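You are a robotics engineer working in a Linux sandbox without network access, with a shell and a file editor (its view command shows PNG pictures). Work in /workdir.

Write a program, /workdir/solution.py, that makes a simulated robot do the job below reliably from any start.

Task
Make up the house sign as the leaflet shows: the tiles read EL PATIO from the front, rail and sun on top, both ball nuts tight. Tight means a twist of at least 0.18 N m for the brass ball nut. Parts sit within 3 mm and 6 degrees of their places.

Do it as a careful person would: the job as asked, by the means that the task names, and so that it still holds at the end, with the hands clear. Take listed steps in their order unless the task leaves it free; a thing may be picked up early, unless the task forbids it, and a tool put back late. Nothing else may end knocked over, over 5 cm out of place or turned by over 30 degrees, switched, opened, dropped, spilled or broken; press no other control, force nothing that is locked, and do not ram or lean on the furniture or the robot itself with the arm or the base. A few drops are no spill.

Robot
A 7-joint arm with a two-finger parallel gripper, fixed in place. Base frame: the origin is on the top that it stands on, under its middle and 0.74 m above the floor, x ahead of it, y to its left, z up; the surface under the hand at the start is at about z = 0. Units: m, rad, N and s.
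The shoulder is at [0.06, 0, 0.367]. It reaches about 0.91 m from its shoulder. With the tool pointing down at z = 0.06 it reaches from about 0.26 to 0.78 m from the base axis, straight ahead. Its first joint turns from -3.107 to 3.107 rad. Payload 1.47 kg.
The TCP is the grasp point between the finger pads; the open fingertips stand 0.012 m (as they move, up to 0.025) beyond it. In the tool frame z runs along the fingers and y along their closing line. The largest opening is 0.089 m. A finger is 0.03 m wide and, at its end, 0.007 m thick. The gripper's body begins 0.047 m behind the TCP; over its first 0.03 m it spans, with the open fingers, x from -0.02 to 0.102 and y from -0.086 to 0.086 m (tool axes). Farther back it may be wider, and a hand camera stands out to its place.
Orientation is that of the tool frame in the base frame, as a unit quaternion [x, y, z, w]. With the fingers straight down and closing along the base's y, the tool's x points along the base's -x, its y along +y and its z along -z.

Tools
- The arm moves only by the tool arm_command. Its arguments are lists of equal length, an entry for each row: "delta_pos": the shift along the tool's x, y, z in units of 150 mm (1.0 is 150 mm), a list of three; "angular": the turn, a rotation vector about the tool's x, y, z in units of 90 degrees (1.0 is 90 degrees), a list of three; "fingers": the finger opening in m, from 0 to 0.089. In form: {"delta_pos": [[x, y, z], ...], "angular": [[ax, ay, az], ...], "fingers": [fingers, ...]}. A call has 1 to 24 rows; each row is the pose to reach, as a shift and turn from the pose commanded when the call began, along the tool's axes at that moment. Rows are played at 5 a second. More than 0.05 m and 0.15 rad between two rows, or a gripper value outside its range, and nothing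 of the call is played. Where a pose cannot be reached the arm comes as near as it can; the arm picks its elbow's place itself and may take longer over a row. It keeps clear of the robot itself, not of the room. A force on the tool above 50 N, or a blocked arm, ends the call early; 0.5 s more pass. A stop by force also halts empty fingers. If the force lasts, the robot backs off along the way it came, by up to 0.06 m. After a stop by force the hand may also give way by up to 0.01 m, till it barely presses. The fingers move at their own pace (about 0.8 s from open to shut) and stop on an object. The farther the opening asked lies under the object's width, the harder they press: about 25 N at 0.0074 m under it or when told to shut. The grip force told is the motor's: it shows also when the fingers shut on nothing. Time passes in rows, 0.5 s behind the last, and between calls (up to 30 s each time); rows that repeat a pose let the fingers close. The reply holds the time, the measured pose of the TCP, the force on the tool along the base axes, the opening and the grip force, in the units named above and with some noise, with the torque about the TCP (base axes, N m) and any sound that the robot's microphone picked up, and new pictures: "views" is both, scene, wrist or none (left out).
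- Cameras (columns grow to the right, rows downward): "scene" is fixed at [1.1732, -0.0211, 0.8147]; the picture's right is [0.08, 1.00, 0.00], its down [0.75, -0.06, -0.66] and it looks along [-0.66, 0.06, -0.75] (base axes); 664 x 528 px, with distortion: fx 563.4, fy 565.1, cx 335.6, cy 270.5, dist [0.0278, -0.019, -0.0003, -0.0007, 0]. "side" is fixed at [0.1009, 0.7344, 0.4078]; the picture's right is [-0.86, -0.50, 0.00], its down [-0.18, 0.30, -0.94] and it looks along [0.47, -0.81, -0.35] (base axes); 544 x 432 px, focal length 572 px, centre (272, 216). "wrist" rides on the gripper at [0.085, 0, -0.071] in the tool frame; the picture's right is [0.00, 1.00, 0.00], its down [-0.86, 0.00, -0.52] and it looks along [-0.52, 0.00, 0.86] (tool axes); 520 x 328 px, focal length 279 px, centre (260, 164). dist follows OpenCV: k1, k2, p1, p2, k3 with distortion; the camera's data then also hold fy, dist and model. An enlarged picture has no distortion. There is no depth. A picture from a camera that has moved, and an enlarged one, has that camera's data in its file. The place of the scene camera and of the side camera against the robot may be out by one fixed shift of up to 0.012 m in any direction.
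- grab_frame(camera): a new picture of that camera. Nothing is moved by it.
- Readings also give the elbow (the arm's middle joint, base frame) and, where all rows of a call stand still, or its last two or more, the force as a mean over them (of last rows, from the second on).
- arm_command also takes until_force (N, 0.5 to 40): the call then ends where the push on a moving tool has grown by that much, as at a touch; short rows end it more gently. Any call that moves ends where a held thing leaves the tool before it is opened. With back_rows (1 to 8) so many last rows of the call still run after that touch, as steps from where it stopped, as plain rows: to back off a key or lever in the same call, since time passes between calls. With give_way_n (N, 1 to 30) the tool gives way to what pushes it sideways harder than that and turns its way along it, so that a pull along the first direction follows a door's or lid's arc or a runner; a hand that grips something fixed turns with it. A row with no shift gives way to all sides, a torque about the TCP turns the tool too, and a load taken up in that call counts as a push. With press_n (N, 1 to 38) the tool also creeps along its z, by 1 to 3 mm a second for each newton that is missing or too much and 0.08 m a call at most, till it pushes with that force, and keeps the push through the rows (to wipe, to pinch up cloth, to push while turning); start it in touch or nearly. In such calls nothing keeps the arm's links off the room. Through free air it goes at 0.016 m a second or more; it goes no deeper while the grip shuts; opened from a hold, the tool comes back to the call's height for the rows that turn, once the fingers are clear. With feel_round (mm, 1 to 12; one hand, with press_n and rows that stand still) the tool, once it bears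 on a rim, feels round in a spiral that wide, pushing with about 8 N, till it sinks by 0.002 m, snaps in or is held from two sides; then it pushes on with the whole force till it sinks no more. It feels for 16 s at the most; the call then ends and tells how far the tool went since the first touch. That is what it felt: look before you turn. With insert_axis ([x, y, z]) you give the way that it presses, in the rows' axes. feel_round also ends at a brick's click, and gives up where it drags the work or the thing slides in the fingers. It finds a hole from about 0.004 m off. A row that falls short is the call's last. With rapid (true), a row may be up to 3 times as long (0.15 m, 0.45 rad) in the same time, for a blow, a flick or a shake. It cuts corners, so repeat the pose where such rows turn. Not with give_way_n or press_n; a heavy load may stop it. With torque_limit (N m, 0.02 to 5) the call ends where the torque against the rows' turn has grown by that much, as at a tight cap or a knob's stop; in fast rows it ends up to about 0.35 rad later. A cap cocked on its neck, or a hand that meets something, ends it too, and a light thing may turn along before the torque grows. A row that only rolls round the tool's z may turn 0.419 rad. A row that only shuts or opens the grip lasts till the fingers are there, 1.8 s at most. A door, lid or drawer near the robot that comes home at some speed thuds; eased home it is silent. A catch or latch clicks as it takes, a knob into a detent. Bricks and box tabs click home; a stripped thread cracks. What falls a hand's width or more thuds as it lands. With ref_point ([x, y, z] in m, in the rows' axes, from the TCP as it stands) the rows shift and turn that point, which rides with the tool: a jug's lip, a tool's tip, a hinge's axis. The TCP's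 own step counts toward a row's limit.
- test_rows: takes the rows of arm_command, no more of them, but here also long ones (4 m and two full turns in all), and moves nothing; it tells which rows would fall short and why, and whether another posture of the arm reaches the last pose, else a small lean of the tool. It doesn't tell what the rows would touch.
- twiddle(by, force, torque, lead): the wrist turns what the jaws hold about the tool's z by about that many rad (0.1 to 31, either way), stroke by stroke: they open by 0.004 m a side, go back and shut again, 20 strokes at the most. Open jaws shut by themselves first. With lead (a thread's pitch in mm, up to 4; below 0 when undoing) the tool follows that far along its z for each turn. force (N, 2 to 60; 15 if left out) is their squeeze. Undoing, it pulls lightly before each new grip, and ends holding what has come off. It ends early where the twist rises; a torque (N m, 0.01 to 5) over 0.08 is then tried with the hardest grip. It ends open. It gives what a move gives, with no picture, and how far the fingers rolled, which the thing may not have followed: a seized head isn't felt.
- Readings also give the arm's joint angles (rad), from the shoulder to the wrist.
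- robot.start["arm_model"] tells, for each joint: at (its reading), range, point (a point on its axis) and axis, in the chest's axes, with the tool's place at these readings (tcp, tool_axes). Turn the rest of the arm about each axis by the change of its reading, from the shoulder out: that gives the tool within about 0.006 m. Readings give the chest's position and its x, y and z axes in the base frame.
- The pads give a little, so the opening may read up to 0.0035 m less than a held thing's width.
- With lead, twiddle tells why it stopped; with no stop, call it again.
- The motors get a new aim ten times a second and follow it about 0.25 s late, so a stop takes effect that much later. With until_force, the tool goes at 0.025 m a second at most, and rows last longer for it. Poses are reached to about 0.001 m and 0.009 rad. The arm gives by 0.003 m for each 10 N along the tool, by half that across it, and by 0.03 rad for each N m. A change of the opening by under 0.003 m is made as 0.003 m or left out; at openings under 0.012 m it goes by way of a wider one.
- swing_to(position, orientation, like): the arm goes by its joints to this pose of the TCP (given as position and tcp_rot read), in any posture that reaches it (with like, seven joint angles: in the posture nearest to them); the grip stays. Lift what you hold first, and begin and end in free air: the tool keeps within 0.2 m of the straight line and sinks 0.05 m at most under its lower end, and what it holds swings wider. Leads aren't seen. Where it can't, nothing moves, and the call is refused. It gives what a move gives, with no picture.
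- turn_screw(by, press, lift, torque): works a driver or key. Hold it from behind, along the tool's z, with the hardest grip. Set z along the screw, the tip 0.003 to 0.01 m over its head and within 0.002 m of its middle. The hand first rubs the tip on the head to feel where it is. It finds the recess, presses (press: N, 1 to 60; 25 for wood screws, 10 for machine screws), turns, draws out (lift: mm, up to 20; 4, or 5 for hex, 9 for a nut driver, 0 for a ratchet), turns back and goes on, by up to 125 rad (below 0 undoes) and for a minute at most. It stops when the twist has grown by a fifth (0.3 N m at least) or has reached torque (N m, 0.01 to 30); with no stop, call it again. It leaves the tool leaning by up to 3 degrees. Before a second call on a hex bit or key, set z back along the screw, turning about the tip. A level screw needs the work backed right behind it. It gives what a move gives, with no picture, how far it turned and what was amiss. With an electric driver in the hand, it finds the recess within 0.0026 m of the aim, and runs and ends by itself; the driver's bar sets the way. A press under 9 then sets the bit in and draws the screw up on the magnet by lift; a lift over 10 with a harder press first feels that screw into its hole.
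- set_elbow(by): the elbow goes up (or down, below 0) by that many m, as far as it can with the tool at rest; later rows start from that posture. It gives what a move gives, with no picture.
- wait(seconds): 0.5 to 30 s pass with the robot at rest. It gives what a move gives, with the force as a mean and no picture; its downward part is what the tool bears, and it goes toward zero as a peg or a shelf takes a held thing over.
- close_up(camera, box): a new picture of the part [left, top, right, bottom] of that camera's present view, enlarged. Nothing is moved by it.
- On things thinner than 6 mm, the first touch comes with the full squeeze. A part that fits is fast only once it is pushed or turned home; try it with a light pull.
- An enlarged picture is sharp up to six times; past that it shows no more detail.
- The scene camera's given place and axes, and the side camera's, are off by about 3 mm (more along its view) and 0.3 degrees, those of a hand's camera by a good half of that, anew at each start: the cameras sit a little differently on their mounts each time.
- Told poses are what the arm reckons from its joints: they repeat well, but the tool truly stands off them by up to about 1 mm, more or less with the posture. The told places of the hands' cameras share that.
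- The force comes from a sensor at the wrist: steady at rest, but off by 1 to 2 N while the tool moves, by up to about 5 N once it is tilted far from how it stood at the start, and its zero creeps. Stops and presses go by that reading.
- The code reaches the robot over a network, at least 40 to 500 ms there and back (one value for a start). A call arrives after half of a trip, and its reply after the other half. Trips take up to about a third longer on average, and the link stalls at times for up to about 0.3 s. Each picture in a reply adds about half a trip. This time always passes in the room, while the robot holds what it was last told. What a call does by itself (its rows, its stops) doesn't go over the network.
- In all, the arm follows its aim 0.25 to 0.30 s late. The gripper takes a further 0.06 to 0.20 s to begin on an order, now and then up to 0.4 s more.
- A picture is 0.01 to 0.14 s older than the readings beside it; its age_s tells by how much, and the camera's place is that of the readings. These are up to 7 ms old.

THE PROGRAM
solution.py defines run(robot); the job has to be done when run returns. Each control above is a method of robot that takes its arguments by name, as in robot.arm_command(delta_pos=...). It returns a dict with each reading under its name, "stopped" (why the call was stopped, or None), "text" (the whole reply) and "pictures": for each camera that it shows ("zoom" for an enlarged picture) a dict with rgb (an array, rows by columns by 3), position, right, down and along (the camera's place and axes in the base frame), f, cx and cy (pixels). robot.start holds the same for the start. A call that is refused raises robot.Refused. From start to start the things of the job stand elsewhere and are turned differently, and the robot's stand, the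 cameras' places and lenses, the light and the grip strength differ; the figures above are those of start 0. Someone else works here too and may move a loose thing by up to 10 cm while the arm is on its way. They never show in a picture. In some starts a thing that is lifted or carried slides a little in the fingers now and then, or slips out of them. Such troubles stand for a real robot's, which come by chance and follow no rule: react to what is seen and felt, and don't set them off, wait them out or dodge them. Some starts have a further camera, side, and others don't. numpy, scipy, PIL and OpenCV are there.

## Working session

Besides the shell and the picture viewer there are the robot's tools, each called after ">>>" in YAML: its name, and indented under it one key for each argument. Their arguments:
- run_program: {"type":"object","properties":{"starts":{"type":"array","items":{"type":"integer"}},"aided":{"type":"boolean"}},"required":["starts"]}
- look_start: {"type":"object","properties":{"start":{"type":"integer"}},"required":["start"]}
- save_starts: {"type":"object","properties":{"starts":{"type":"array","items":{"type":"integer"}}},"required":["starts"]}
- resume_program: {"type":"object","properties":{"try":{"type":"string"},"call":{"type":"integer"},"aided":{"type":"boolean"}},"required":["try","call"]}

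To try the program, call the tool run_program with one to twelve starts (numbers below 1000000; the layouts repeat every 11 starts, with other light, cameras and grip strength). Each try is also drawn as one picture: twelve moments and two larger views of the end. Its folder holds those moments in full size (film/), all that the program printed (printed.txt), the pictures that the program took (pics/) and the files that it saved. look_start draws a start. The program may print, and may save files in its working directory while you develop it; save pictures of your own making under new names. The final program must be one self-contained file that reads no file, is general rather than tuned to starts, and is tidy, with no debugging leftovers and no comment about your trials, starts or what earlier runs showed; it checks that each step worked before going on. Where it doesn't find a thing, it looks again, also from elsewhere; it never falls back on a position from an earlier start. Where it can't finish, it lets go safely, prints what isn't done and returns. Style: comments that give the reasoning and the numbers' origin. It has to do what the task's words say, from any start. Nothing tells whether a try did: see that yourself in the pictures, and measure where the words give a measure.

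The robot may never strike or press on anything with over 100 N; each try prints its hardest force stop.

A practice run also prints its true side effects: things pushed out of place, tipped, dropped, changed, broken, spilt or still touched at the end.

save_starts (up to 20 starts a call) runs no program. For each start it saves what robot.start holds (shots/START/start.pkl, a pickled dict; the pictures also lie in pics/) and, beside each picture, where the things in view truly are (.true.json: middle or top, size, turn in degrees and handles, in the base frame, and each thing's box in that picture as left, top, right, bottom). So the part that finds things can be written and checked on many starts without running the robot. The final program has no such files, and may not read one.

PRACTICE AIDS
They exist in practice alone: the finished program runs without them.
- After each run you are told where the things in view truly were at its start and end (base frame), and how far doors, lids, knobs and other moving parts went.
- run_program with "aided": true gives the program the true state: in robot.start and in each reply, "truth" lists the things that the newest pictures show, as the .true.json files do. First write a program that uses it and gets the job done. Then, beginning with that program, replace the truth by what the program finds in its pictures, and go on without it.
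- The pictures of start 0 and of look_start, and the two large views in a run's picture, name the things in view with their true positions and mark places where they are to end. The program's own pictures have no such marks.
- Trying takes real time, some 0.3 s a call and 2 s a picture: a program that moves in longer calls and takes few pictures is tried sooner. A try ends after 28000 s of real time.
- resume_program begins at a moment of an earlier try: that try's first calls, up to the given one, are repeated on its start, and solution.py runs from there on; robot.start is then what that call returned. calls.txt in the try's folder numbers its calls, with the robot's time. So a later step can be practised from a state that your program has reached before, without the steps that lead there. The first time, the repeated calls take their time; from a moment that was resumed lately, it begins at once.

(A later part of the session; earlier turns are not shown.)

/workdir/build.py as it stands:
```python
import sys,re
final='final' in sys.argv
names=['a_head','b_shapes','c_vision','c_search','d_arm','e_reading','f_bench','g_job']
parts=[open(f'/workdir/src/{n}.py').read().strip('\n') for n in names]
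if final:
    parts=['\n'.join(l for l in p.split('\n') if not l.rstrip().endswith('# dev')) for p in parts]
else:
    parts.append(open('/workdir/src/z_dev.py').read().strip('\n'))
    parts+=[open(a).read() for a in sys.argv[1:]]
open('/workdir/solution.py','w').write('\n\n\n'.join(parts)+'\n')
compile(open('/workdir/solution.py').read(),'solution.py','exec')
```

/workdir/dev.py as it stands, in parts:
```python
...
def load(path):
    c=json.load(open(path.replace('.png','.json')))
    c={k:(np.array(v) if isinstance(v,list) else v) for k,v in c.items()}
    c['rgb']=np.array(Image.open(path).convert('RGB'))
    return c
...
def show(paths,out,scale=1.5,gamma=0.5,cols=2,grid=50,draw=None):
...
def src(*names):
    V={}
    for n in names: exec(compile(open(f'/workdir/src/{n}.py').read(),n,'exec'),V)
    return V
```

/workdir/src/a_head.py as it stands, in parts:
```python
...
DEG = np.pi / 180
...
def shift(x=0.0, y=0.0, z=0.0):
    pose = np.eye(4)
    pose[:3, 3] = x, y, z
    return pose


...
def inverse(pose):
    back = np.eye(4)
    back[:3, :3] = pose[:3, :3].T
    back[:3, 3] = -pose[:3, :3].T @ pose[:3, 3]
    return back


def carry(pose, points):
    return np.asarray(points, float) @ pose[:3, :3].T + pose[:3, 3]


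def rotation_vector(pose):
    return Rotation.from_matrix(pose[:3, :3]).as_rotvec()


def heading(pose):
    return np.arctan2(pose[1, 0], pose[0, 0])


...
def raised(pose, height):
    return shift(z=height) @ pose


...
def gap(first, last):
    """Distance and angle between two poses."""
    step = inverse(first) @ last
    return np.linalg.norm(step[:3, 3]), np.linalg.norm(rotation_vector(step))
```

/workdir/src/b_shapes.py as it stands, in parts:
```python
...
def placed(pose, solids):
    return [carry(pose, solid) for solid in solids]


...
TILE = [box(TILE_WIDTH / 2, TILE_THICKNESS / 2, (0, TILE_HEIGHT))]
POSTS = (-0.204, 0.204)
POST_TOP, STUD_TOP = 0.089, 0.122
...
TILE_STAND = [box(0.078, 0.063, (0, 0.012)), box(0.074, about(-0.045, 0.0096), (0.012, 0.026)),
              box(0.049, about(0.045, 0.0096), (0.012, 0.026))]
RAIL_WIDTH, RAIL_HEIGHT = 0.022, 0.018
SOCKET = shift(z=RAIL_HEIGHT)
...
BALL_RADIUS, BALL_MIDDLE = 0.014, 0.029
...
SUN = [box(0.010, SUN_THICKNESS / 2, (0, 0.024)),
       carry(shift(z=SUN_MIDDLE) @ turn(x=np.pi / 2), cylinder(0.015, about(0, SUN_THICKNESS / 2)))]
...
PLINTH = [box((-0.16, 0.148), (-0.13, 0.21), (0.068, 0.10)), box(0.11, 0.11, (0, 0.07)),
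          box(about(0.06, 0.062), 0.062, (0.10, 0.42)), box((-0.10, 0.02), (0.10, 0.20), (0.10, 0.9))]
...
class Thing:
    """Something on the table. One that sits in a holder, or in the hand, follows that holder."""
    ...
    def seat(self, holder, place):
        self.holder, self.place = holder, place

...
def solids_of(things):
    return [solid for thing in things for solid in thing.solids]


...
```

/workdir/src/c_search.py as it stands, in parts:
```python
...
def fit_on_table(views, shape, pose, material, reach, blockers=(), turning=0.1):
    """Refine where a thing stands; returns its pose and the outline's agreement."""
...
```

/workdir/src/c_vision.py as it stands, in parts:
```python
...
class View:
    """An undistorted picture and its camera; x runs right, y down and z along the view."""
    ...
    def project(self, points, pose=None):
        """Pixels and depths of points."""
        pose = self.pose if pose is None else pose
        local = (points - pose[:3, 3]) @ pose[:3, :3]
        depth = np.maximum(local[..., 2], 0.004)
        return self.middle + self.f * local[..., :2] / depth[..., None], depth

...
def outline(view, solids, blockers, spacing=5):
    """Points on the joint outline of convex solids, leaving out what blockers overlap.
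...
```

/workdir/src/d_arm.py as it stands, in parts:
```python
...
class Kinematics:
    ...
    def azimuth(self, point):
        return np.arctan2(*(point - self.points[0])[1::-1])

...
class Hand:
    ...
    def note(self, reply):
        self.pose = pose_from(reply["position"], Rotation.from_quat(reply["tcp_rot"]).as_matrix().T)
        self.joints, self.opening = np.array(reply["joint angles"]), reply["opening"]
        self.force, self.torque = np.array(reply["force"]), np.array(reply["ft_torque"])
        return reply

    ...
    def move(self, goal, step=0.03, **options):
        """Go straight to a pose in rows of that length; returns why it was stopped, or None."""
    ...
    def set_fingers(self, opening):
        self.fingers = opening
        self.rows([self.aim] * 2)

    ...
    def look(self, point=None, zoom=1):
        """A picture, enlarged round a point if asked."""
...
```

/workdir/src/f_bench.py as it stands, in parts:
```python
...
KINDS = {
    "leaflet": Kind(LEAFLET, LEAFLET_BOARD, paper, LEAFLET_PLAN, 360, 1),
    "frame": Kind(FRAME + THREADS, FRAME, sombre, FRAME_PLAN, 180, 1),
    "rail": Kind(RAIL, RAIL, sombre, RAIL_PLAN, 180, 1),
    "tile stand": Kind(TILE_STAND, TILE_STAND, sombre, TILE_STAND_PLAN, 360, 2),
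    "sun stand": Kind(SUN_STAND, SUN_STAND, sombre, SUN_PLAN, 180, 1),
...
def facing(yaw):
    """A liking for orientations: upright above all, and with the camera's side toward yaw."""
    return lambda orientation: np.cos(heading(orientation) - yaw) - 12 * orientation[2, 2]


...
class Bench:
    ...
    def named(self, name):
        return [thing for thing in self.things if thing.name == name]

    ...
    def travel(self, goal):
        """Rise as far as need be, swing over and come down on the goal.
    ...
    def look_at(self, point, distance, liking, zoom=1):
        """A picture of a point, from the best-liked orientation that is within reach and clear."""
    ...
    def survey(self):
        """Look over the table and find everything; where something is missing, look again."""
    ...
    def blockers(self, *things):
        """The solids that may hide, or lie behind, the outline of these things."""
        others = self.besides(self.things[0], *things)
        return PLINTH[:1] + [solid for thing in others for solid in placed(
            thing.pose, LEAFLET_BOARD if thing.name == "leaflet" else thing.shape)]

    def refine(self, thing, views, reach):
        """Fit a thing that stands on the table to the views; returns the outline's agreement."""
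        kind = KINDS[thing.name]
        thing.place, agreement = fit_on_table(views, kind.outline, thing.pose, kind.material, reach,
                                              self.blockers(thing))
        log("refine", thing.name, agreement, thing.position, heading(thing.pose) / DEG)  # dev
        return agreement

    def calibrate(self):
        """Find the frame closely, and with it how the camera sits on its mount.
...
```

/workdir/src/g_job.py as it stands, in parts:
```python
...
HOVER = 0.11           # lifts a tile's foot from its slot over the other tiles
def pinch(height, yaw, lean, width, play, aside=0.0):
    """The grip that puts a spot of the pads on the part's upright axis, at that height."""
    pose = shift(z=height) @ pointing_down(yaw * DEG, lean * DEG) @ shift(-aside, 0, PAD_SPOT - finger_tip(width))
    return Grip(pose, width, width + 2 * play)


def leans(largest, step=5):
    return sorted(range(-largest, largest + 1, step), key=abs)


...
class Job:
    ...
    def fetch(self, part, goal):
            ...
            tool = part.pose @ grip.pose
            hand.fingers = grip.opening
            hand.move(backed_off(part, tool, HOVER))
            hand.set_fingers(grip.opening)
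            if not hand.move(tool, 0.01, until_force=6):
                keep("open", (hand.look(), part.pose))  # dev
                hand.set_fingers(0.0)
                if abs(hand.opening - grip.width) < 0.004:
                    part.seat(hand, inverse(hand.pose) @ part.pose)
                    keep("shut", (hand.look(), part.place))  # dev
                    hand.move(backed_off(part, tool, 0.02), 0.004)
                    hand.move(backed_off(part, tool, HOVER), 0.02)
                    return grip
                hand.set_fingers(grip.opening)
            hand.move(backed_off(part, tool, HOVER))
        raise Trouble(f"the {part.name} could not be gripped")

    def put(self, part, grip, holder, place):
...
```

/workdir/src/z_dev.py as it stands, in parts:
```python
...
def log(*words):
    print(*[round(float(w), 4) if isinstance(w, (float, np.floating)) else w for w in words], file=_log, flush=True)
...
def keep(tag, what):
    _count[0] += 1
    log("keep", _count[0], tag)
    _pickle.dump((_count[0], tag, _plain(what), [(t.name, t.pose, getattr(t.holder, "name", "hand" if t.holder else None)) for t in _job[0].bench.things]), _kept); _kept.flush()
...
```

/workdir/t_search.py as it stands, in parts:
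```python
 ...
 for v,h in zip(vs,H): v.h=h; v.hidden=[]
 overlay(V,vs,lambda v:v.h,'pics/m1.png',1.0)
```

View /workdir/runs/008_start0/film.png

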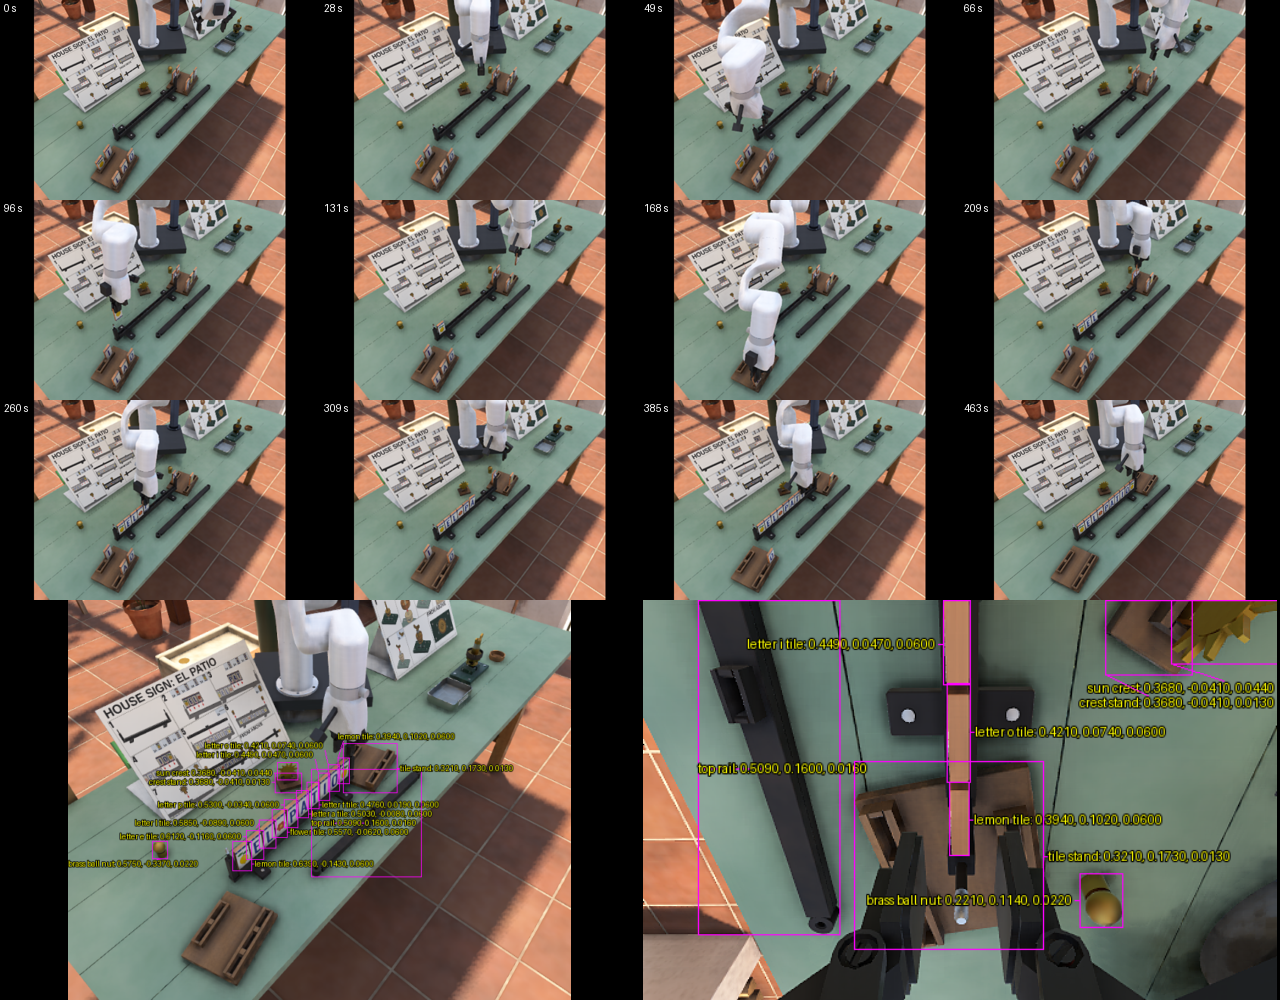

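```bash
cd /workdir; ls runs/008_start0; grep -v '^  \[' runs/008_start0/log.txt | grep -v '^keep\|^travel\|TEXT' | cut -c1-150 | head -100; grep TEXT runs/008_start0/log.txt | cut -c1-200 | sed 's/[0-9.]\+/#/g' | sort | uniq -c
```

```text
calls.txt
film
film.png
kept.pkl
log.txt
pics
printed.txt
solution.py
found leaflet 0.8308 [ 0.302 -0.271] 135.0
refine leaflet 0.461 [ 0.3047 -0.2779  0.    ] 134.0083
found frame 0.8872 [ 0.518 -0.022] 135.0
refine frame 0.6799 [ 0.5176 -0.0211  0.    ] 135.0976
found rail 0.9646 [0.509 0.161] 135.0
refine rail 0.7794 [0.5092 0.1606 0.    ] 134.3325
found tile stand 1.027 [ 0.788 -0.166] 150.0
refine tile stand 0.7261 [ 0.7886 -0.1638  0.    ] 150.3399
found tile stand 0.9586 [0.323 0.173] 147.0
refine tile stand 0.7434 [0.3232 0.1727 0.    ] 147.5899
found sun stand 0.8675 [ 0.368 -0.043] 108.0
refine sun stand 0.7818 [ 0.3702 -0.0412  0.    ] 106.8193
found nut 0.9087 [ 0.575 -0.337] 0.0
refine nut 0.4884 [ 0.5791 -0.3396  0.    ] -0.6381
found nut 0.9075 [0.224 0.113] 0.0
refine nut 0.4615 [0.2202 0.1119 0.    ] -0.7652
calibrate 0.6081 [ 0.6894  0.2764 -0.6498  0.6046  0.1846 -3.2719 -2.1064 -3.8976  2.3232]
refine tile stand 0.8305 [ 0.7888 -0.1637  0.    ] 149.9676
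refine tile stand 0.8763 [0.3217 0.1741 0.    ] 147.4873
read ['L', 'A', 'O', 'lemon', 'I', 'P', 'lemon', 'E', 'T', 'flower'] [0.8793 0.8257 0.835  0.7352 0.8599 0.7709 0.7143 0.8581 0.8028 0.85  ] 
 [[0.13 0.67 0.88 0.05 0.37 0.39 0.49 0.65 0.42 0.13]
 [0.17 0.38 0.47 0.16 0.17 0.83 0.2  0.36 0.35 0.17]
 [0.24 0.43 0.52 0.17 0.41 0.31 0.03 0.05 0.83 0.24]
 [0.74 0.28 0.22 0.33 0.17 0.23 0.21 0.18 0.27 0.74]
 [0.18 0.64 0.83 0.16 0.24 0.42 0.66 0.86 0.14 0.18]
 [0.27 0.68 0.61 0.31 0.77 0.39 0.3  0.29 0.58 0.27]
 [0.71 0.27 0.24 0.24 0.14 0.2  0.2  0.18 0.26 0.71]
 [0.25 0.86 0.81 0.14 0.5  0.39 0.6  0.67 0.46 0.25]
 [0.36 0.65 0.74 0.13 0.33 0.37 0.8  0.77 0.17 0.36]
 [0.27 0.26 0.3  0.85 0.26 0.42 0.03 0.19 0.28 0.27]]
grip lemon tile [ 3.1296 -0.     -0.2738] [0.0022 0.     0.0756] 0.008
refine tile stand 0.9574 [ 0.7881 -0.1654  0.    ] 149.8183
above [-0.3118  0.5096 19.0083]
home [-0.5771  1.0521  0.1078] [-0.2 -1.   0.4]
grip E tile [0.     3.0543 0.    ] [-0.0011 -0.      0.0757] 0.008
refine tile stand 0.8519 [0.322  0.1745 0.    ] 147.7228
above [-0.7228 -0.2793 19.3003]
home [-0.4419 -0.2219  0.002 ] [-0.4 -0.3  0.7]
grip L tile [ 3.0671 -0.     -0.68  ] [0.0054 0.     0.0746] 0.008
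refine tile stand 0.7246 [ 0.7887 -0.1635  0.    ] 149.8086
above [-1.1564 -0.5936 19.4217]
home [-0.3781 -0.0995  0.2217] [-0.4  0.4  1.1]
grip flower tile [ 3.1386 -0.     -0.137 ] [0.0011 0.     0.0757] 0.008
refine tile stand 0.7529 [0.321  0.1731 0.    ] 146.9705
above [ 0.5265  1.554  19.0987]
home [-0.168   0.7752 -0.7003] [-2.5  0.4  6.1]
grip P tile [ 3.1386 -0.     -0.137 ] [0.0011 0.     0.0757] 0.008
refine tile stand 0.6667 [0.3232 0.1744 0.    ] 147.0144
above [-0.4046  0.5237 18.5024]
home [-0.9     0.1707 -0.0976] [-0.3  0.   0.7]
grip A tile [ 3.1147 -0.     -0.4101] [0.0033 0.     0.0753] 0.008
refine tile stand 0.7714 [ 0.7889 -0.164   0.    ] 149.5704
above [-0.4322 -0.0524 18.9166]
home [-0.5609 -0.1253 11.3197] [-0.8 -0.3  0.4]
grip T tile [0.     3.0543 0.    ] [-0.0011 -0.      0.0757] 0.008
refine tile stand 0.6907 [0.3222 0.1725 0.    ] 146.5061
above [-0.1515  0.5201 73.7994]
home [-0.5125  0.0231 -0.2978] [-0.4 -0.6  0.6]
grip I tile [0.     3.1416 0.    ] [-0.     -0.      0.0758] 0.008
refine tile stand 0.6 [ 0.7883 -0.1656  0.    ] 150.0584
above [-0.6211  0.0254 19.6036]
home [-0.1051  0.4685  0.2004] [-0.7 -0.2  0.7]
grip O tile [0.     3.1416 0.    ] [-0.     -0.      0.0758] 0.008
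refine tile stand 0.974 [ 0.7886 -0.1646  0.    ] 150.2063
above [-0.2993 -0.0577 19.1008]
home [1.2466 0.2292 0.1992] [-1.2 -0.2  0.4]
grip lemon tile [0.     3.1416 0.    ] [-0.     -0.      0.0758] 0.008
refine tile stand 0.6607 [0.3222 0.1731 0.    ] 146.8998
above [ 0.5905  0.1984 19.1992]
home [-0.1864 -0.2123  0.1991] [-0.1 -0.7  0.7]
     91      TEXT joints allow a turn about the tool's z of: [#, -#]
      7      TEXT joints allow a turn about the tool's z of: [#, -#] | stopped in row #: the force on the tool changed by as much as was asked; the commanded pose now lies on the row's line, as far a
      2      TEXT joints allow a turn about the tool's z of: [#, -#] | stopped in row #: the force on the tool changed by as much as was asked; the commanded pose now lies on the row's line, as far al
      1      TEXT joints allow a turn about the tool's z of: [#, -#] | stopped in row #: the force on the tool changed by as much as was asked; the commanded pose now lies on the row's line, as far alo
      3      TEXT mean force: [#, #, #] | joints allow a turn about the tool's z of: [#, -#]
      9      TEXT mean force: [#, -#, #] | joints allow a turn about the tool's z of: [#, -#]
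      6      TEXT mean force: [#, -#, -#] | joints allow a turn about the tool's z of: [#, -#]
      5      TEXT mean force: [-#, #, #] | joints allow a turn about the tool's z of: [#, -#]
      4      TEXT mean force: [-#, #, -#] | joints allow a turn about the tool's z of: [#, -#]
     11      TEXT mean force: [-#, -#, #] | joints allow a turn about the tool's z of: [#, -#]
      2      TEXT mean force: [-#, -#, -#] | joints allow a turn about the tool's z of: [#, -#]
```

```bash
cd /workdir && awk '/^grip A tile/,/^grip I tile/' runs/008_start0/log.txt | grep -v "TEXT joints allow a turn about the tool's z of: \[[-0-9., ]*\]$" | grep -v 'TEXT mean' | cut -c1-330; grep -c . runs/008_start0/log.txt; grep 'stopped in row' runs/008_start0/log.txt | head -1
```

```text
grip A tile [ 3.1147 -0.     -0.4101] [0.0033 0.     0.0753] 0.008
  [167] arm_c t268.6 n2  [0.5286, -0.0336, 0.1468] F [0.0, 0.0, 0.0] M [0.0, -0.01, 0.01] o 0.0888 q [-0.061, 0.269, 0.002, 2.307, -0.115, 0.499, -2.321] 
travel 0.0 0.0 0.02 [ 0.8085 -0.123   0.1973] [-0.1344  1.0331 -0.007   0.9148 -0.1134  0.9537 -2.6974]
  [168] swing t271.2 n0  [0.8087, -0.1226, 0.1962] F [-0.2, 0.2, -0.1] M [-0.03, -0.04, 0.02] o 0.0888 q [-0.147, 1.04, 0.017, 0.902, -0.134, 0.963, -2.686] 
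  [169] arm_c t272.0 n1  [0.8083, -0.1239, 0.1991] F [-0.1, 0.3, 0.0] M [-0.03, -0.02, 0.0] o 0.0888 q [-0.145, 1.023, 0.014, 0.932, -0.141, 0.941, -2.69] 
keep 33 refine tile stand
refine tile stand 0.7714 [ 0.7889 -0.164   0.    ] 149.5704
  [172] arm_c t274.9 n1  [0.8085, -0.1236, 0.1978] F [0.0, 0.3, 0.1] M [-0.04, -0.01, 0.01] o 0.0256 q [-0.145, 1.026, 0.014, 0.929, -0.141, 0.942, -2.69] 
  [173] arm_c t275.9 n2  [0.8086, -0.1236, 0.1981] F [-0.1, 0.3, 0.0] M [-0.03, -0.02, 0.01] o 0.0256 q [-0.145, 1.026, 0.014, 0.929, -0.141, 0.942, -2.69] 
  [174] arm_c t281.0 n12 {'until_force': 6} [0.8084, -0.1233, 0.0877] F [0.0, 0.0, 0.1] M [0.0, -0.01, 0.0] o 0.0256 q [-0.148, 1.213, 0.016, 0.906, -0.161, 0.785, -2.66] 
keep 34 open
  [177] arm_c t283.8 n2  [0.8083, -0.1232, 0.0875] F [-0.1, -0.1, 0.1] M [-0.01, 0.01, 0.01] o 0.008 q [-0.148, 1.213, 0.016, 0.906, -0.161, 0.785, -2.66] 
keep 35 shut
  [180] arm_c t287.0 n5  [0.8088, -0.1235, 0.1071] F [0.0, 0.1, 0.0] M [-0.01, 0.01, 0.01] o 0.008 q [-0.148, 1.178, 0.017, 0.911, -0.161, 0.819, -2.655] 
  [181] arm_c t288.6 n5  [0.8089, -0.124, 0.197] F [-0.1, 0.1, -0.6] M [-0.01, -0.03, 0.01] o 0.008 q [-0.134, 1.042, -0.007, 0.899, -0.117, 0.965, -2.69] 
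travel 0.0 0.0 0.02 [ 0.5006 -0.0045  0.2075] [ 0.0448  0.0033 -0.006   2.4745 -0.3956  0.5173 -1.9941]
  [182] swing t291.4 n0  [0.5001, -0.0046, 0.2074] F [0.1, 0.0, -0.2] M [0.01, 0.02, 0.0] o 0.008 q [0.049, 0.003, -0.01, 2.473, -0.393, 0.522, -1.998] 
  [183] arm_c t292.3 n1  [0.501, -0.0048, 0.2076] F [0.1, 0.0, -0.2] M [0.0, 0.01, 0.02] o 0.008 q [0.049, 0.002, -0.01, 2.478, -0.403, 0.511, -1.99] 
keep 36 held
  [186] arm_c t297.9 n10 {'until_force': 6} [0.5006, -0.0047, 0.1164] F [0.1, 0.2, -0.2] M [-0.02, 0.01, 0.01] o 0.008 q [0.079, 0.265, -0.091, 2.475, -0.665, 0.262, -1.74] 
above [-0.4322 -0.0524 18.9166]
  [187] arm_c t300.3 n16 {'until_force': 8} [0.5008, -0.0046, 0.1088] F [-0.8, -0.3, 0.4] M [-0.02, 0.04, 0.0] o 0.008 q [0.087, 0.291, -0.103, 2.466, -0.688, 0.246, -1.717] stopped in row 9: the force on the tool changed by as much as was asked; the commanded pose now lies on the row's line, as far along as the tool got
     TEXT joints allow a turn about the tool's z of: [6.109, -1.571] | stopped in row 9: the force on the tool changed by as much as was asked; the commanded pose now lies on the row's line, as far along as the tool got
home [-0.5609 -0.1253 11.3197] [-0.8 -0.3  0.4]
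  [188] arm_c t301.8 n2  [0.501, -0.0045, 0.1089] F [0.1, 0.1, 0.3] M [0.0, 0.0, 0.01] o 0.026 q [0.087, 0.291, -0.103, 2.466, -0.686, 0.248, -1.717] 
  [189] arm_c t303.0 n2  [0.5009, -0.0043, 0.1477] F [0.2, 0.0, 0.2] M [0.0, 0.04, 0.01] o 0.026 q [0.031, 0.169, -0.023, 2.482, -0.532, 0.356, -1.859] 
grip T tile [0.     3.0543 0.    ] [-0.0011 -0.      0.0757] 0.008
  [190] arm_c t304.7 n2  [0.5009, -0.0042, 0.1475] F [0.0, 0.0, 0.1] M [0.0, 0.01, 0.01] o 0.0888 q [0.031, 0.171, -0.021, 2.482, -0.532, 0.356, -1.859] 
travel 0.0 0.0 0.02 [0.3206 0.1224 0.1977] [ 0.3911 -0.3668  0.0071  2.8073  0.1092  0.7532  0.8916]
  [191] swing t308.9 n0  [0.3206, 0.1223, 0.198] F [0.2, -0.5, 0.0] M [0.08, 0.01, 0.0] o 0.0888 q [0.379, -0.37, 0.023, 2.808, 0.112, 0.754, 0.89] 
  [192] arm_c t309.8 n1  [0.3209, 0.122, 0.1981] F [0.1, -0.3, 0.2] M [0.06, 0.01, 0.01] o 0.0888 q [0.38, -0.365, 0.012, 2.805, 0.122, 0.759, 0.874] 
keep 37 refine tile stand
refine tile stand 0.6907 [0.3222 0.1725 0.    ] 146.5061
  [195] arm_c t312.6 n1  [0.3196, 0.121, 0.1975] F [0.0, -0.4, 0.2] M [0.07, 0.0, 0.0] o 0.0256 q [0.377, -0.372, 0.012, 2.81, 0.122, 0.757, 0.881] 
  [196] arm_c t313.6 n2  [0.3196, 0.121, 0.1975] F [0.0, -0.3, 0.2] M [0.06, 0.0, 0.0] o 0.0256 q [0.379, -0.37, 0.012, 2.81, 0.122, 0.757, 0.881] 
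  [197] arm_c t318.7 n11 {'until_force': 6} [0.3188, 0.1204, 0.0875] F [0.2, -0.4, 0.2] M [0.05, 0.01, 0.01] o 0.0256 q [0.405, 0.07, 0.033, 2.852, 0.257, 0.274, 0.773] 
keep 38 open
  [200] arm_c t321.5 n2  [0.3188, 0.1204, 0.0876] F [0.5, 0.1, 0.1] M [0.09, -0.02, 0.02] o 0.008 q [0.405, 0.07, 0.035, 2.854, 0.262, 0.272, 0.777] 
keep 39 shut
  [203] arm_c t324.7 n6  [0.3191, 0.1202, 0.1072] F [0.2, -0.6, -0.4] M [0.1, 0.02, 0.0] o 0.008 q [0.4, -0.024, 0.024, 2.861, 0.204, 0.358, 0.822] 
  [204] arm_c t326.4 n5  [0.3182, 0.1196, 0.1978] F [0.2, -0.6, -0.2] M [0.1, 0.02, 0.0] o 0.008 q [0.365, -0.377, 0.03, 2.815, 0.12, 0.759, 0.887] 
travel 0.0 0.04 0.02 [0.4768 0.0189 0.2076] [0.0149 0.0473 0.0052 2.3489 0.0833 0.8049 0.7513]
  [205] swing t328.7 n0  [0.4761, 0.02, 0.2475] F [0.2, -0.3, -0.4] M [0.06, 0.02, 0.01] o 0.008 q [0.169, -0.03, -0.148, 2.307, 0.07, 0.922, 0.768] 
  [206] arm_c t330.6 n2  [0.4772, 0.0178, 0.2081] F [0.1, -0.5, -0.4] M [0.07, 0.01, 0.01] o 0.008 q [0.166, 0.047, -0.148, 2.347, 0.093, 0.806, 0.74] 
keep 40 held
  [209] arm_c t334.4 n10 {'until_force': 6} [0.4764, 0.0184, 0.1714] F [0.2, -0.2, -0.2] M [0.04, 0.01, 0.01] o 0.008 q [0.164, 0.127, -0.141, 2.377, 0.12, 0.7, 0.716] stopped in row 5: the force on the tool changed by as much as was asked; the commanded pose now lies on the row's line, as far along as the tool got
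     TEXT joints allow a turn about the tool's z of: [2.443, -3.84] | stopped in row 5: the force on the tool changed by as much as was asked; the commanded pose now lies on the row's line, as far along as the tool got
above [-0.1515  0.5201 73.7994]
  [210] arm_c t339.9 n24 {'until_force': 8} [0.4774, 0.0184, 0.1358] F [0.0, -0.5, -0.3] M [0.08, -0.01, 0.0] o 0.008 q [0.157, 0.222, -0.129, 2.384, 0.159, 0.6, 0.693] 
  [211] arm_c t345.4 n24 {'until_force': 8} [0.4769, 0.0183, 0.1003] F [0.0, -0.5, -0.3] M [0.06, 0.02, 0.01] o 0.008 q [0.145, 0.321, -0.108, 2.386, 0.199, 0.503, 0.66] 
  [212] arm_c t347.1 n4 {'until_force': 8} [0.4773, 0.0184, 0.0973] F [-0.4, -0.6, 0.6] M [0.08, 0.04, 0.01] o 0.008 q [0.143, 0.33, -0.106, 2.384, 0.202, 0.497, 0.656] stopped in row 4: the force on the tool changed by as much as was asked; the commanded pose now lies on the row's line, as far along as the tool got
     TEXT joints allow a turn about the tool's z of: [2.967, -4.538] | stopped in row 4: the force on the tool changed by as much as was asked; the commanded pose now lies on the row's line, as far along as the tool got
home [-0.5125  0.0231 -0.2978] [-0.4 -0.6  0.6]
  [213] arm_c t348.6 n2  [0.4773, 0.0184, 0.0973] F [0.1, -0.4, 0.1] M [0.07, 0.01, 0.01] o 0.026 q [0.143, 0.33, -0.106, 2.384, 0.202, 0.497, 0.656] 
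  [214] arm_c t349.6 n2  [0.4763, 0.0189, 0.1477] F [-0.2, -0.5, 0.0] M [0.08, -0.03, 0.0] o 0.026 q [0.161, 0.185, -0.133, 2.389, 0.143, 0.628, 0.696] 
grip I tile [0.     3.1416 0.    ] [-0.     -0.      0.0758] 0.008
466
  [72] arm_c t105.0 n16 {'until_force': 8} [0.6372, -0.1407, 0.0972] F [-0.2, -1.0, 0.4] M [-0.09, 0.0, 0.01] o 0.008 q [-0.209, 0.667, -0.014, 1.857, -0.194, 0.48, -2.41] stopped in row 16: the force on the tool changed by as much as was asked; the commanded pose now lies on the row's line, as far along as the tool got
```

```bash
cd /workdir && cat > kd.py <<'EOF'
from dev import *
V=src('a_head','b_shapes','c_vision','c_search','d_arm','e_reading','f_bench','g_job'); V['log']=lambda *a:None; V['keep']=lambda *a:None
globals().update(V)
def unplain(x):
    if isinstance(x,dict) and x.get('view'):
        v=View(dict(rgb=cv2.imdecode(x['jpg'],1),f=x['f'],cx=x['middle'][0]+.5,cy=x['middle'][1]+.5),x['told'],inverse(x['told'])@x['pose'],x['tool'],x['opening']); v.opening=x['opening']; return v
    if isinstance(x,list): return [unplain(y) for y in x]
    return x
SHAPES=dict(plinth=PLINTH,sun=SUN,**{k:v.shape for k,v in KINDS.items()})
def kept(run,tag=None):
    f=open(f'/workdir/runs/{run}/kept.pkl','rb')
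    while True:
        try: n,t,w,th=pickle.load(f)
        except EOFError: return
        if tag is None or t.startswith(tag): yield n,t,unplain(w),th
def things(th): return [Thing(n,SHAPES.get(n,TILE),p) for n,p,h in th]
def draw(items,out='pics/m1.png',scale=1.0,cols=3,gamma=0.7):
    "items: (view, solids, blockers[, text])"
    def d(k,im):
        v,S,B=items[k][:3]
        if S:
            a,b,t,n=outline(v,S,B); X=np.vstack(S); px=v.project(X[a]*(1-t)+X[b]*t)[0]
            for p in (px+0.5)*scale-0.5: cv2.circle(im,(int(p[0]*8),int(p[1]*8)),5,(255,0,255),-1,cv2.LINE_AA,3)
        if len(items[k])>3: cv2.putText(im,items[k][3],(5,14),0,0.5,(255,255,0),1)
    show([i[0].rgb for i in items],out,scale,gamma,cols,0,d)
EOF
python3 - <<'EOF'
from kd import *
it=[]
for n,t,(v,pl),th in kept('008_start0','held'): it.append((v,placed(v.tool@pl,TILE),[],str(n)))
it=it[:6]+it[7:]
for i in it: i[0].hidden=[]
draw(it)
EOF
```

```text
(no output)
```

View /workdir/pics/m1.png

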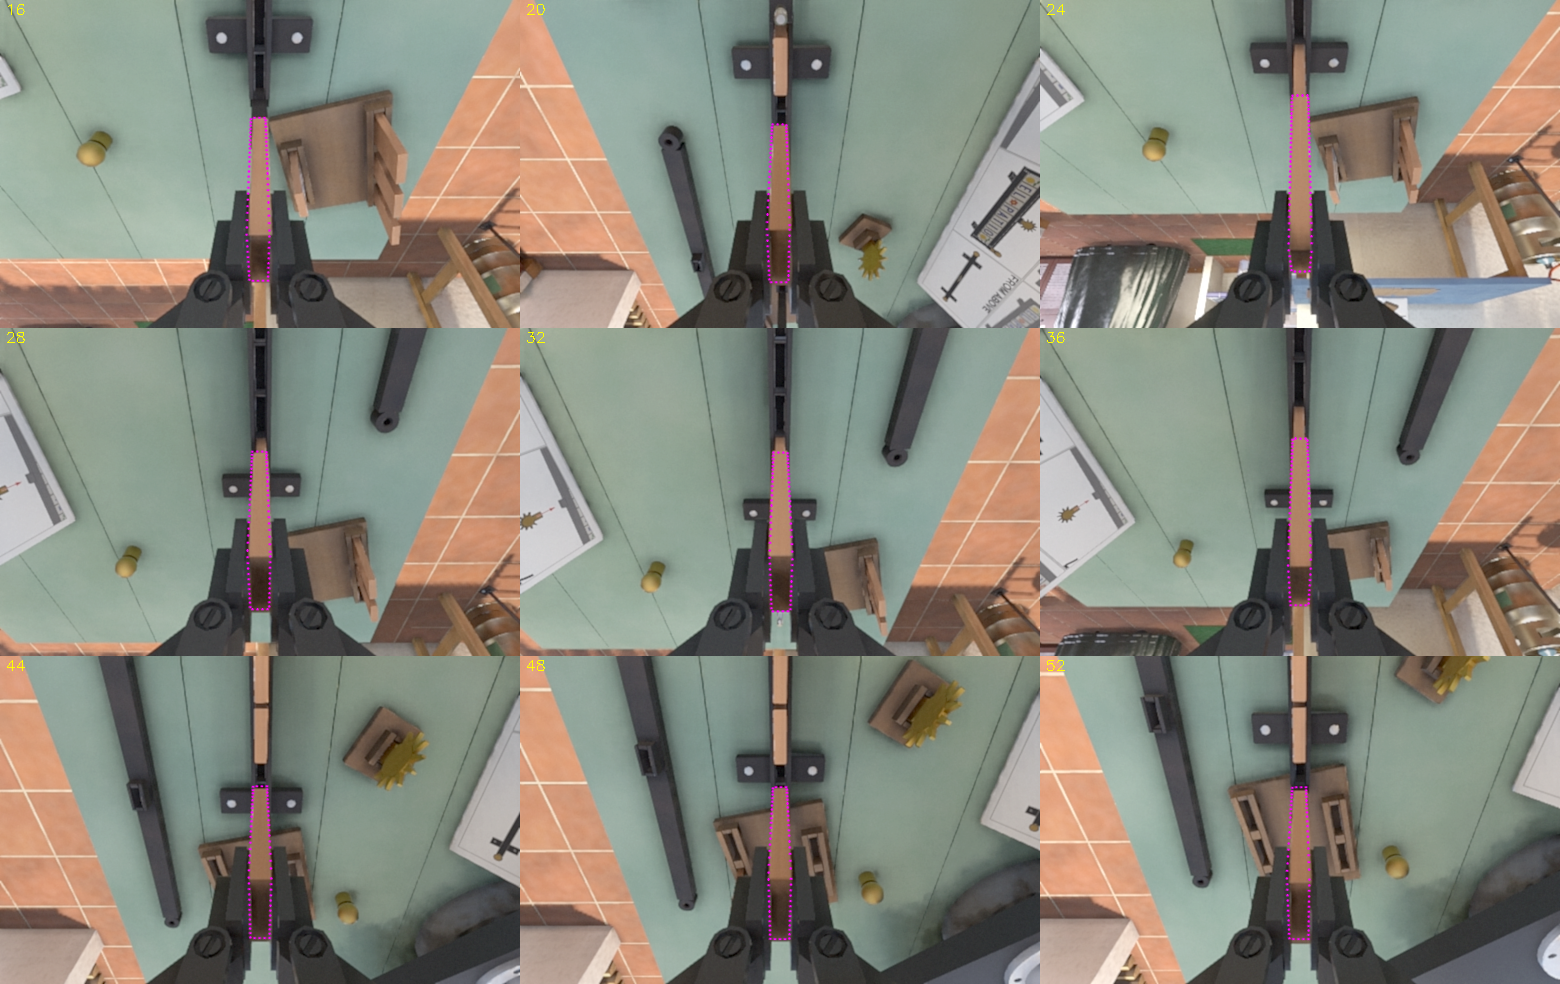

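```bash
cd /workdir && python3 - <<'EOF'
from kd import *
it=[]
for n,t,(vs,pose),th in kept('008_start0','refine tile'):
    T=things(th); st=min([x for x in T if x.name=='tile stand'],key=lambda x:gap(x.pose,pose)[0])
    B=solids_of([x for x in T if x is not st and x.name not in('plinth','leaflet')])
    p,ag=fit_on_table(vs,TILE_STAND,pose,sombre,0.008,B)
    it.append((vs[0],placed(p,TILE_STAND),B,f'{n} {ag:.2f}'))
draw(it[:2]+it[2:9])
EOF
```

```text
(no output)
```

View /workdir/pics/m1.png

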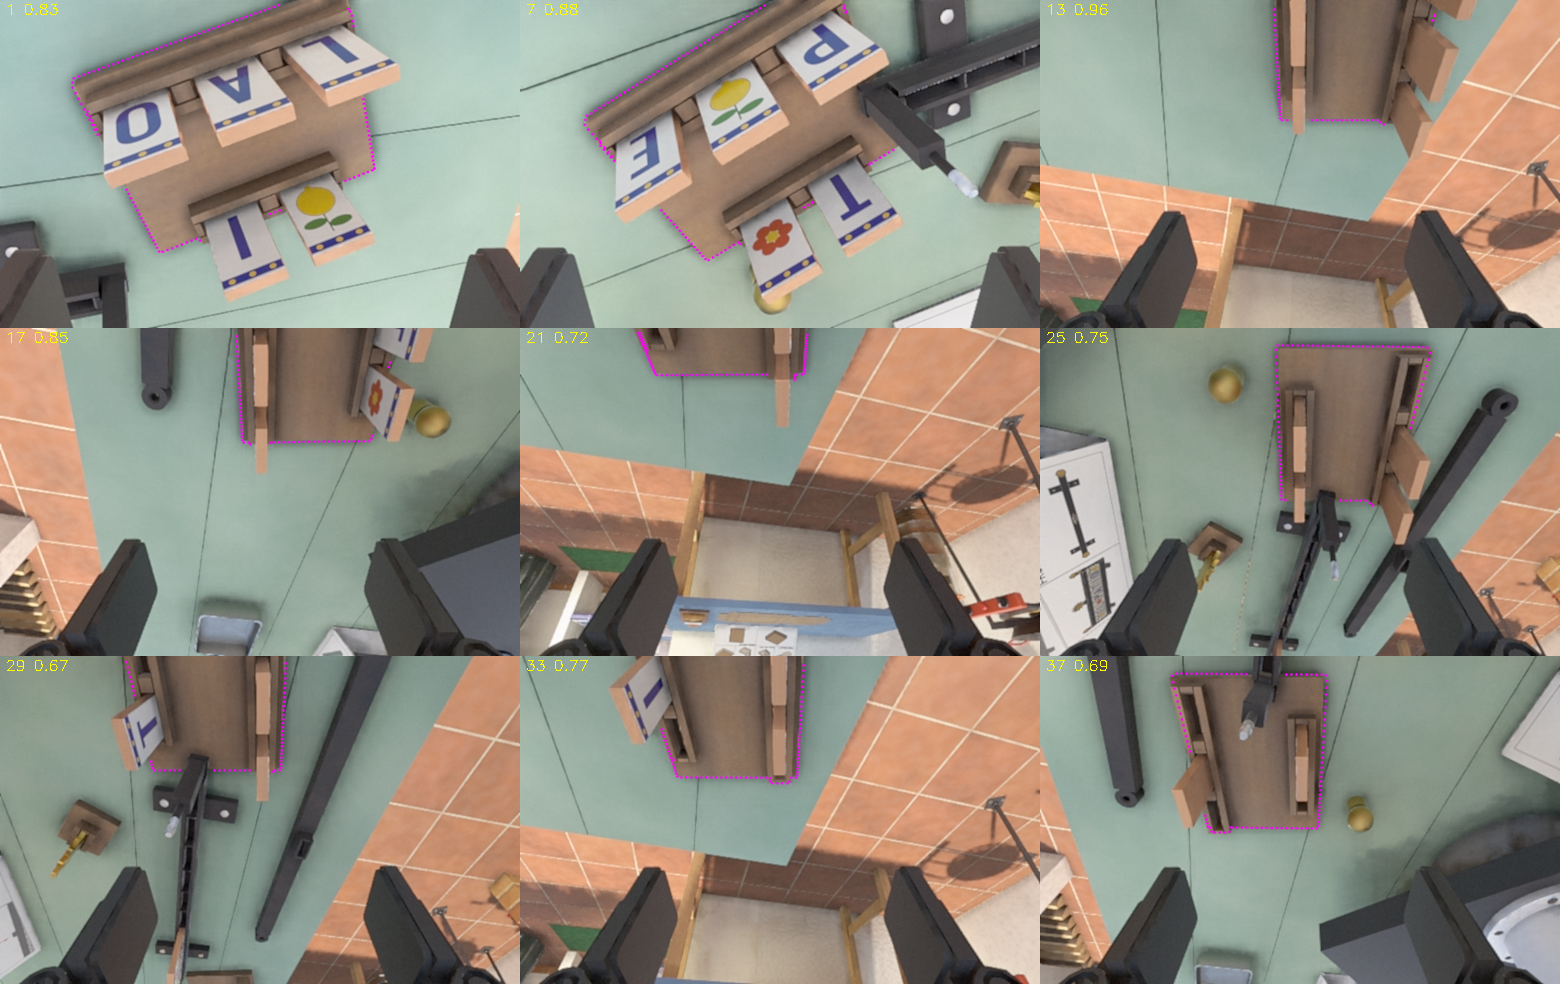

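```bash
cd /workdir && python3 - <<'EOF'
p='/workdir/src/g_job.py'; s=open(p).read()
s=s.replace('''    return sorted(range(-largest, largest + 1, step), key=abs)''','''    """Least first; leaning toward the camera's side keeps the part in view and the camera high."""
    return sorted(range(-largest, largest + 1, step), key=lambda lean: max(lean, -3 * lean))''')
s=s.replace('''part.seat(hand, inverse(hand.pose) @ part.pose)''','''part.seat(hand, inverse(grip.pose))''')
open(p,'w').write(s)
EOF
cat > x_rest.py <<'EOF'
def make_sign(self):
    bench, hand = self.bench, self.hand
    bench.survey(); bench.calibrate()
    frame, = bench.named("frame"); rail, = bench.named("rail")
    view = bench.look_at(rail.position, 0.33, facing(heading(rail.pose) - np.pi / 2), 1.2)
    bench.refine(rail, [view], 0.008)
    place = shift(z=POST_TOP)
    grip = self.fetch(rail, frame.pose @ place)
    tool = frame.pose @ place @ inverse(rail.place)
    bench.travel(raised(tool, HOVER))
    keep("held", (hand.look(), rail.place))
    keep("held", (hand.look(carry(rail.pose, [0, 0, 0.02]), 2.5), rail.place))
    hand.move(raised(tool, 0.038), 0.01, until_force=6)
    def where(tag, part, goal): 
        d = inverse(goal) @ part.pose; log(tag, d[:3, 3] * 1000, rotation_vector(d) * 1000, hand.force, hand.torque)
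    where("above", rail, frame.pose @ place)
    hand.robot.grab_frame(camera="scene")
    for k in range(3):
        hand.move(raised(tool, -0.004), 0.0015, until_force=8)
        where("home", rail, frame.pose @ place)
    hand.set_fingers(grip.opening); rail.seat(frame, place); hand.move(raised(tool, 0.06))
    for x in POSTS:
        place = shift(x, 0, STUD_TOP)
        nut = min((n for n in bench.named("nut") if n.holder is None), key=lambda n: gap(n.pose, frame.pose @ place)[0])
        grip = self.fetch(nut, nut.pose)
        point = carry(frame.pose, [x, 0, STUD_TOP])
        tool = shift(*point) @ pinch(BALL_MIDDLE, hand.arm.azimuth(point) / DEG, 0, 0.028, 0).pose
        goal = tool @ nut.place
        bench.travel(raised(tool, 0.05))
        keep("held", (hand.look(), nut.place))
        hand.move(raised(tool, 0.005), 0.01, until_force=6)
        for k in range(2):
            hand.move(raised(tool, -0.02), 0.0015, until_force=5)
            where("nut down", nut, goal)
        for k in range(8):
            r = hand.note(hand.robot.twiddle(by=12.0 if k == 0 else 31.0, lead=1.0, torque=0.25)); hand.aim = hand.pose
            where("twiddled", nut, goal)
            if k < 2: keep("nut", (hand.look(), nut.place))
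            if r["stopped"]: break
        hand.set_fingers(grip.opening)
        nut.seat(frame, shift(x, 0, POST_TOP + RAIL_HEIGHT))
        hand.move(raised(hand.aim, 0.08))
    sun, = bench.named("sun")
    grip = self.fetch(sun, rail.pose @ SOCKET)
    self.put(sun, grip, rail, SOCKET)
Job.make_sign = make_sign
EOF
python3 build.py x_rest.py
```

```text
(no output)
```

>>> run_program:
  starts: [0,9]

```text
start 0: the program ran to its end; ended at 542 s after 161 calls; force stops 0; side effects: none; picture: runs/009_start0/film.png
truly, at the start (base frame, m): lemon tile middle [0.787, -0.217, 0.05], turned 150.0 degrees; letter e tile middle [0.303, 0.238, 0.05], turned 147.0 degrees; letter l tile middle [0.854, -0.151, 0.05], turned 150.0 degrees; flower tile middle [0.276, 0.149, 0.05], turned 147.0 degrees; letter p tile middle [0.388, 0.184, 0.05], turned 147.0 degrees; letter a tile middle [0.811, -0.126, 0.05], turned 150.0 degrees; letter t tile middle [0.318, 0.122, 0.05], turned 147.0 degrees; letter i tile middle [0.744, -0.192, 0.05], turned 150.0 degrees; letter o tile middle [0.767, -0.101, 0.05], turned 150.0 degrees; lemon tile middle [0.345, 0.211, 0.05], turned 147.0 degrees; top rail middle [0.509, 0.16, 0.016], turned 134.0 degrees; sun crest middle [0.368, -0.041, 0.044], turned 107.0 degrees; brass ball nut middle [0.575, -0.337, 0.022], turned 173.0 degrees; brass ball nut middle [0.221, 0.114, 0.022], turned 166.0 degrees; tile stand middle [0.321, 0.173, 0.013], turned 147.0 degrees
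truly, at the end (base frame, m): lemon tile middle [0.787, -0.217, 0.05], turned 150.0 degrees; letter e tile middle [0.303, 0.238, 0.05], turned 147.0 degrees; letter l tile middle [0.854, -0.151, 0.05], turned 150.0 degrees; flower tile middle [0.276, 0.149, 0.05], turned 147.0 degrees; letter p tile middle [0.388, 0.184, 0.05], turned 147.0 degrees; letter a tile middle [0.811, -0.126, 0.05], turned 150.0 degrees; letter t tile middle [0.318, 0.122, 0.05], turned 147.0 degrees; letter i tile middle [0.744, -0.192, 0.05], turned 150.0 degrees; letter o tile middle [0.767, -0.101, 0.05], turned 150.0 degrees; lemon tile middle [0.345, 0.211, 0.05], turned 147.0 degrees; top rail middle [0.517, -0.021, 0.105], turned 135.0 degrees; sun crest middle [0.517, -0.021, 0.139], turned 135.0 degrees; brass ball nut middle [0.66, -0.165, 0.129], turned 146.0 degrees; brass ball nut middle [0.372, 0.123, 0.129], turned -32.0 degrees; crest stand middle [0.369, -0.04, 0.013], turned 107.0 degrees; tile stand middle [0.321, 0.173, 0.013], turned 147.0 degrees
real 306 cpu 10 calls 161

start 9: the program ran to its end; ended at 386 s after 156 calls; force stops 0; side effects: none; picture: runs/009_start9/film.png
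truly, at the start (base frame, m): lemon tile middle [0.723, -0.334, 0.05], turned 131.0 degrees; letter e tile middle [0.294, 0.237, 0.05], turned 128.0 degrees; letter l tile middle [0.807, -0.293, 0.05], turned 131.0 degrees; flower tile middle [0.239, 0.162, 0.05], turned 128.0 degrees; letter p tile middle [0.356, 0.158, 0.05], turned 128.0 degrees; letter a tile middle [0.774, -0.256, 0.05], turned 131.0 degrees; letter t tile middle [0.27, 0.122, 0.05], turned 128.0 degrees; letter i tile middle [0.69, -0.296, 0.05], turned 131.0 degrees; letter o tile middle [0.741, -0.218, 0.05], turned 131.0 degrees; lemon tile middle [0.325, 0.197, 0.05], turned 128.0 degrees; top rail middle [0.574, 0.062, 0.016], turned 141.0 degrees; sun crest middle [0.343, -0.047, 0.044], turned 129.0 degrees; brass ball nut middle [0.567, -0.285, 0.022], turned 68.0 degrees; brass ball nut middle [0.241, 0.069, 0.022], turned 122.0 degrees; tile stand middle [0.29, 0.17, 0.013], turned 128.0 degrees
truly, at the end (base frame, m): lemon tile middle [0.723, -0.334, 0.05], turned 131.0 degrees; letter e tile middle [0.294, 0.237, 0.05], turned 128.0 degrees; letter l tile middle [0.807, -0.293, 0.05], turned 131.0 degrees; flower tile middle [0.239, 0.162, 0.05], turned 128.0 degrees; letter p tile middle [0.356, 0.158, 0.05], turned 128.0 degrees; letter a tile middle [0.774, -0.256, 0.05], turned 131.0 degrees; letter t tile middle [0.27, 0.122, 0.05], turned 128.0 degrees; letter i tile middle [0.69, -0.296, 0.05], turned 131.0 degrees; letter o tile middle [0.741, -0.218, 0.05], turned 131.0 degrees; lemon tile middle [0.325, 0.197, 0.05], turned 128.0 degrees; top rail middle [0.517, -0.092, 0.105], turned 135.0 degrees; sun crest middle [0.471, -0.19, 0.003], turned 49.0 degrees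; brass ball nut middle [0.66, -0.236, 0.128], turned 33.0 degrees; brass ball nut middle [0.294, 0.034, 0.013], turned -52.0 degrees; crest stand middle [0.343, -0.047, 0.013], turned 129.0 degrees; house sign leaflet middle [0.349, -0.351, 0.133], turned 126.0 degrees
real 221 cpu 10 calls 156
```

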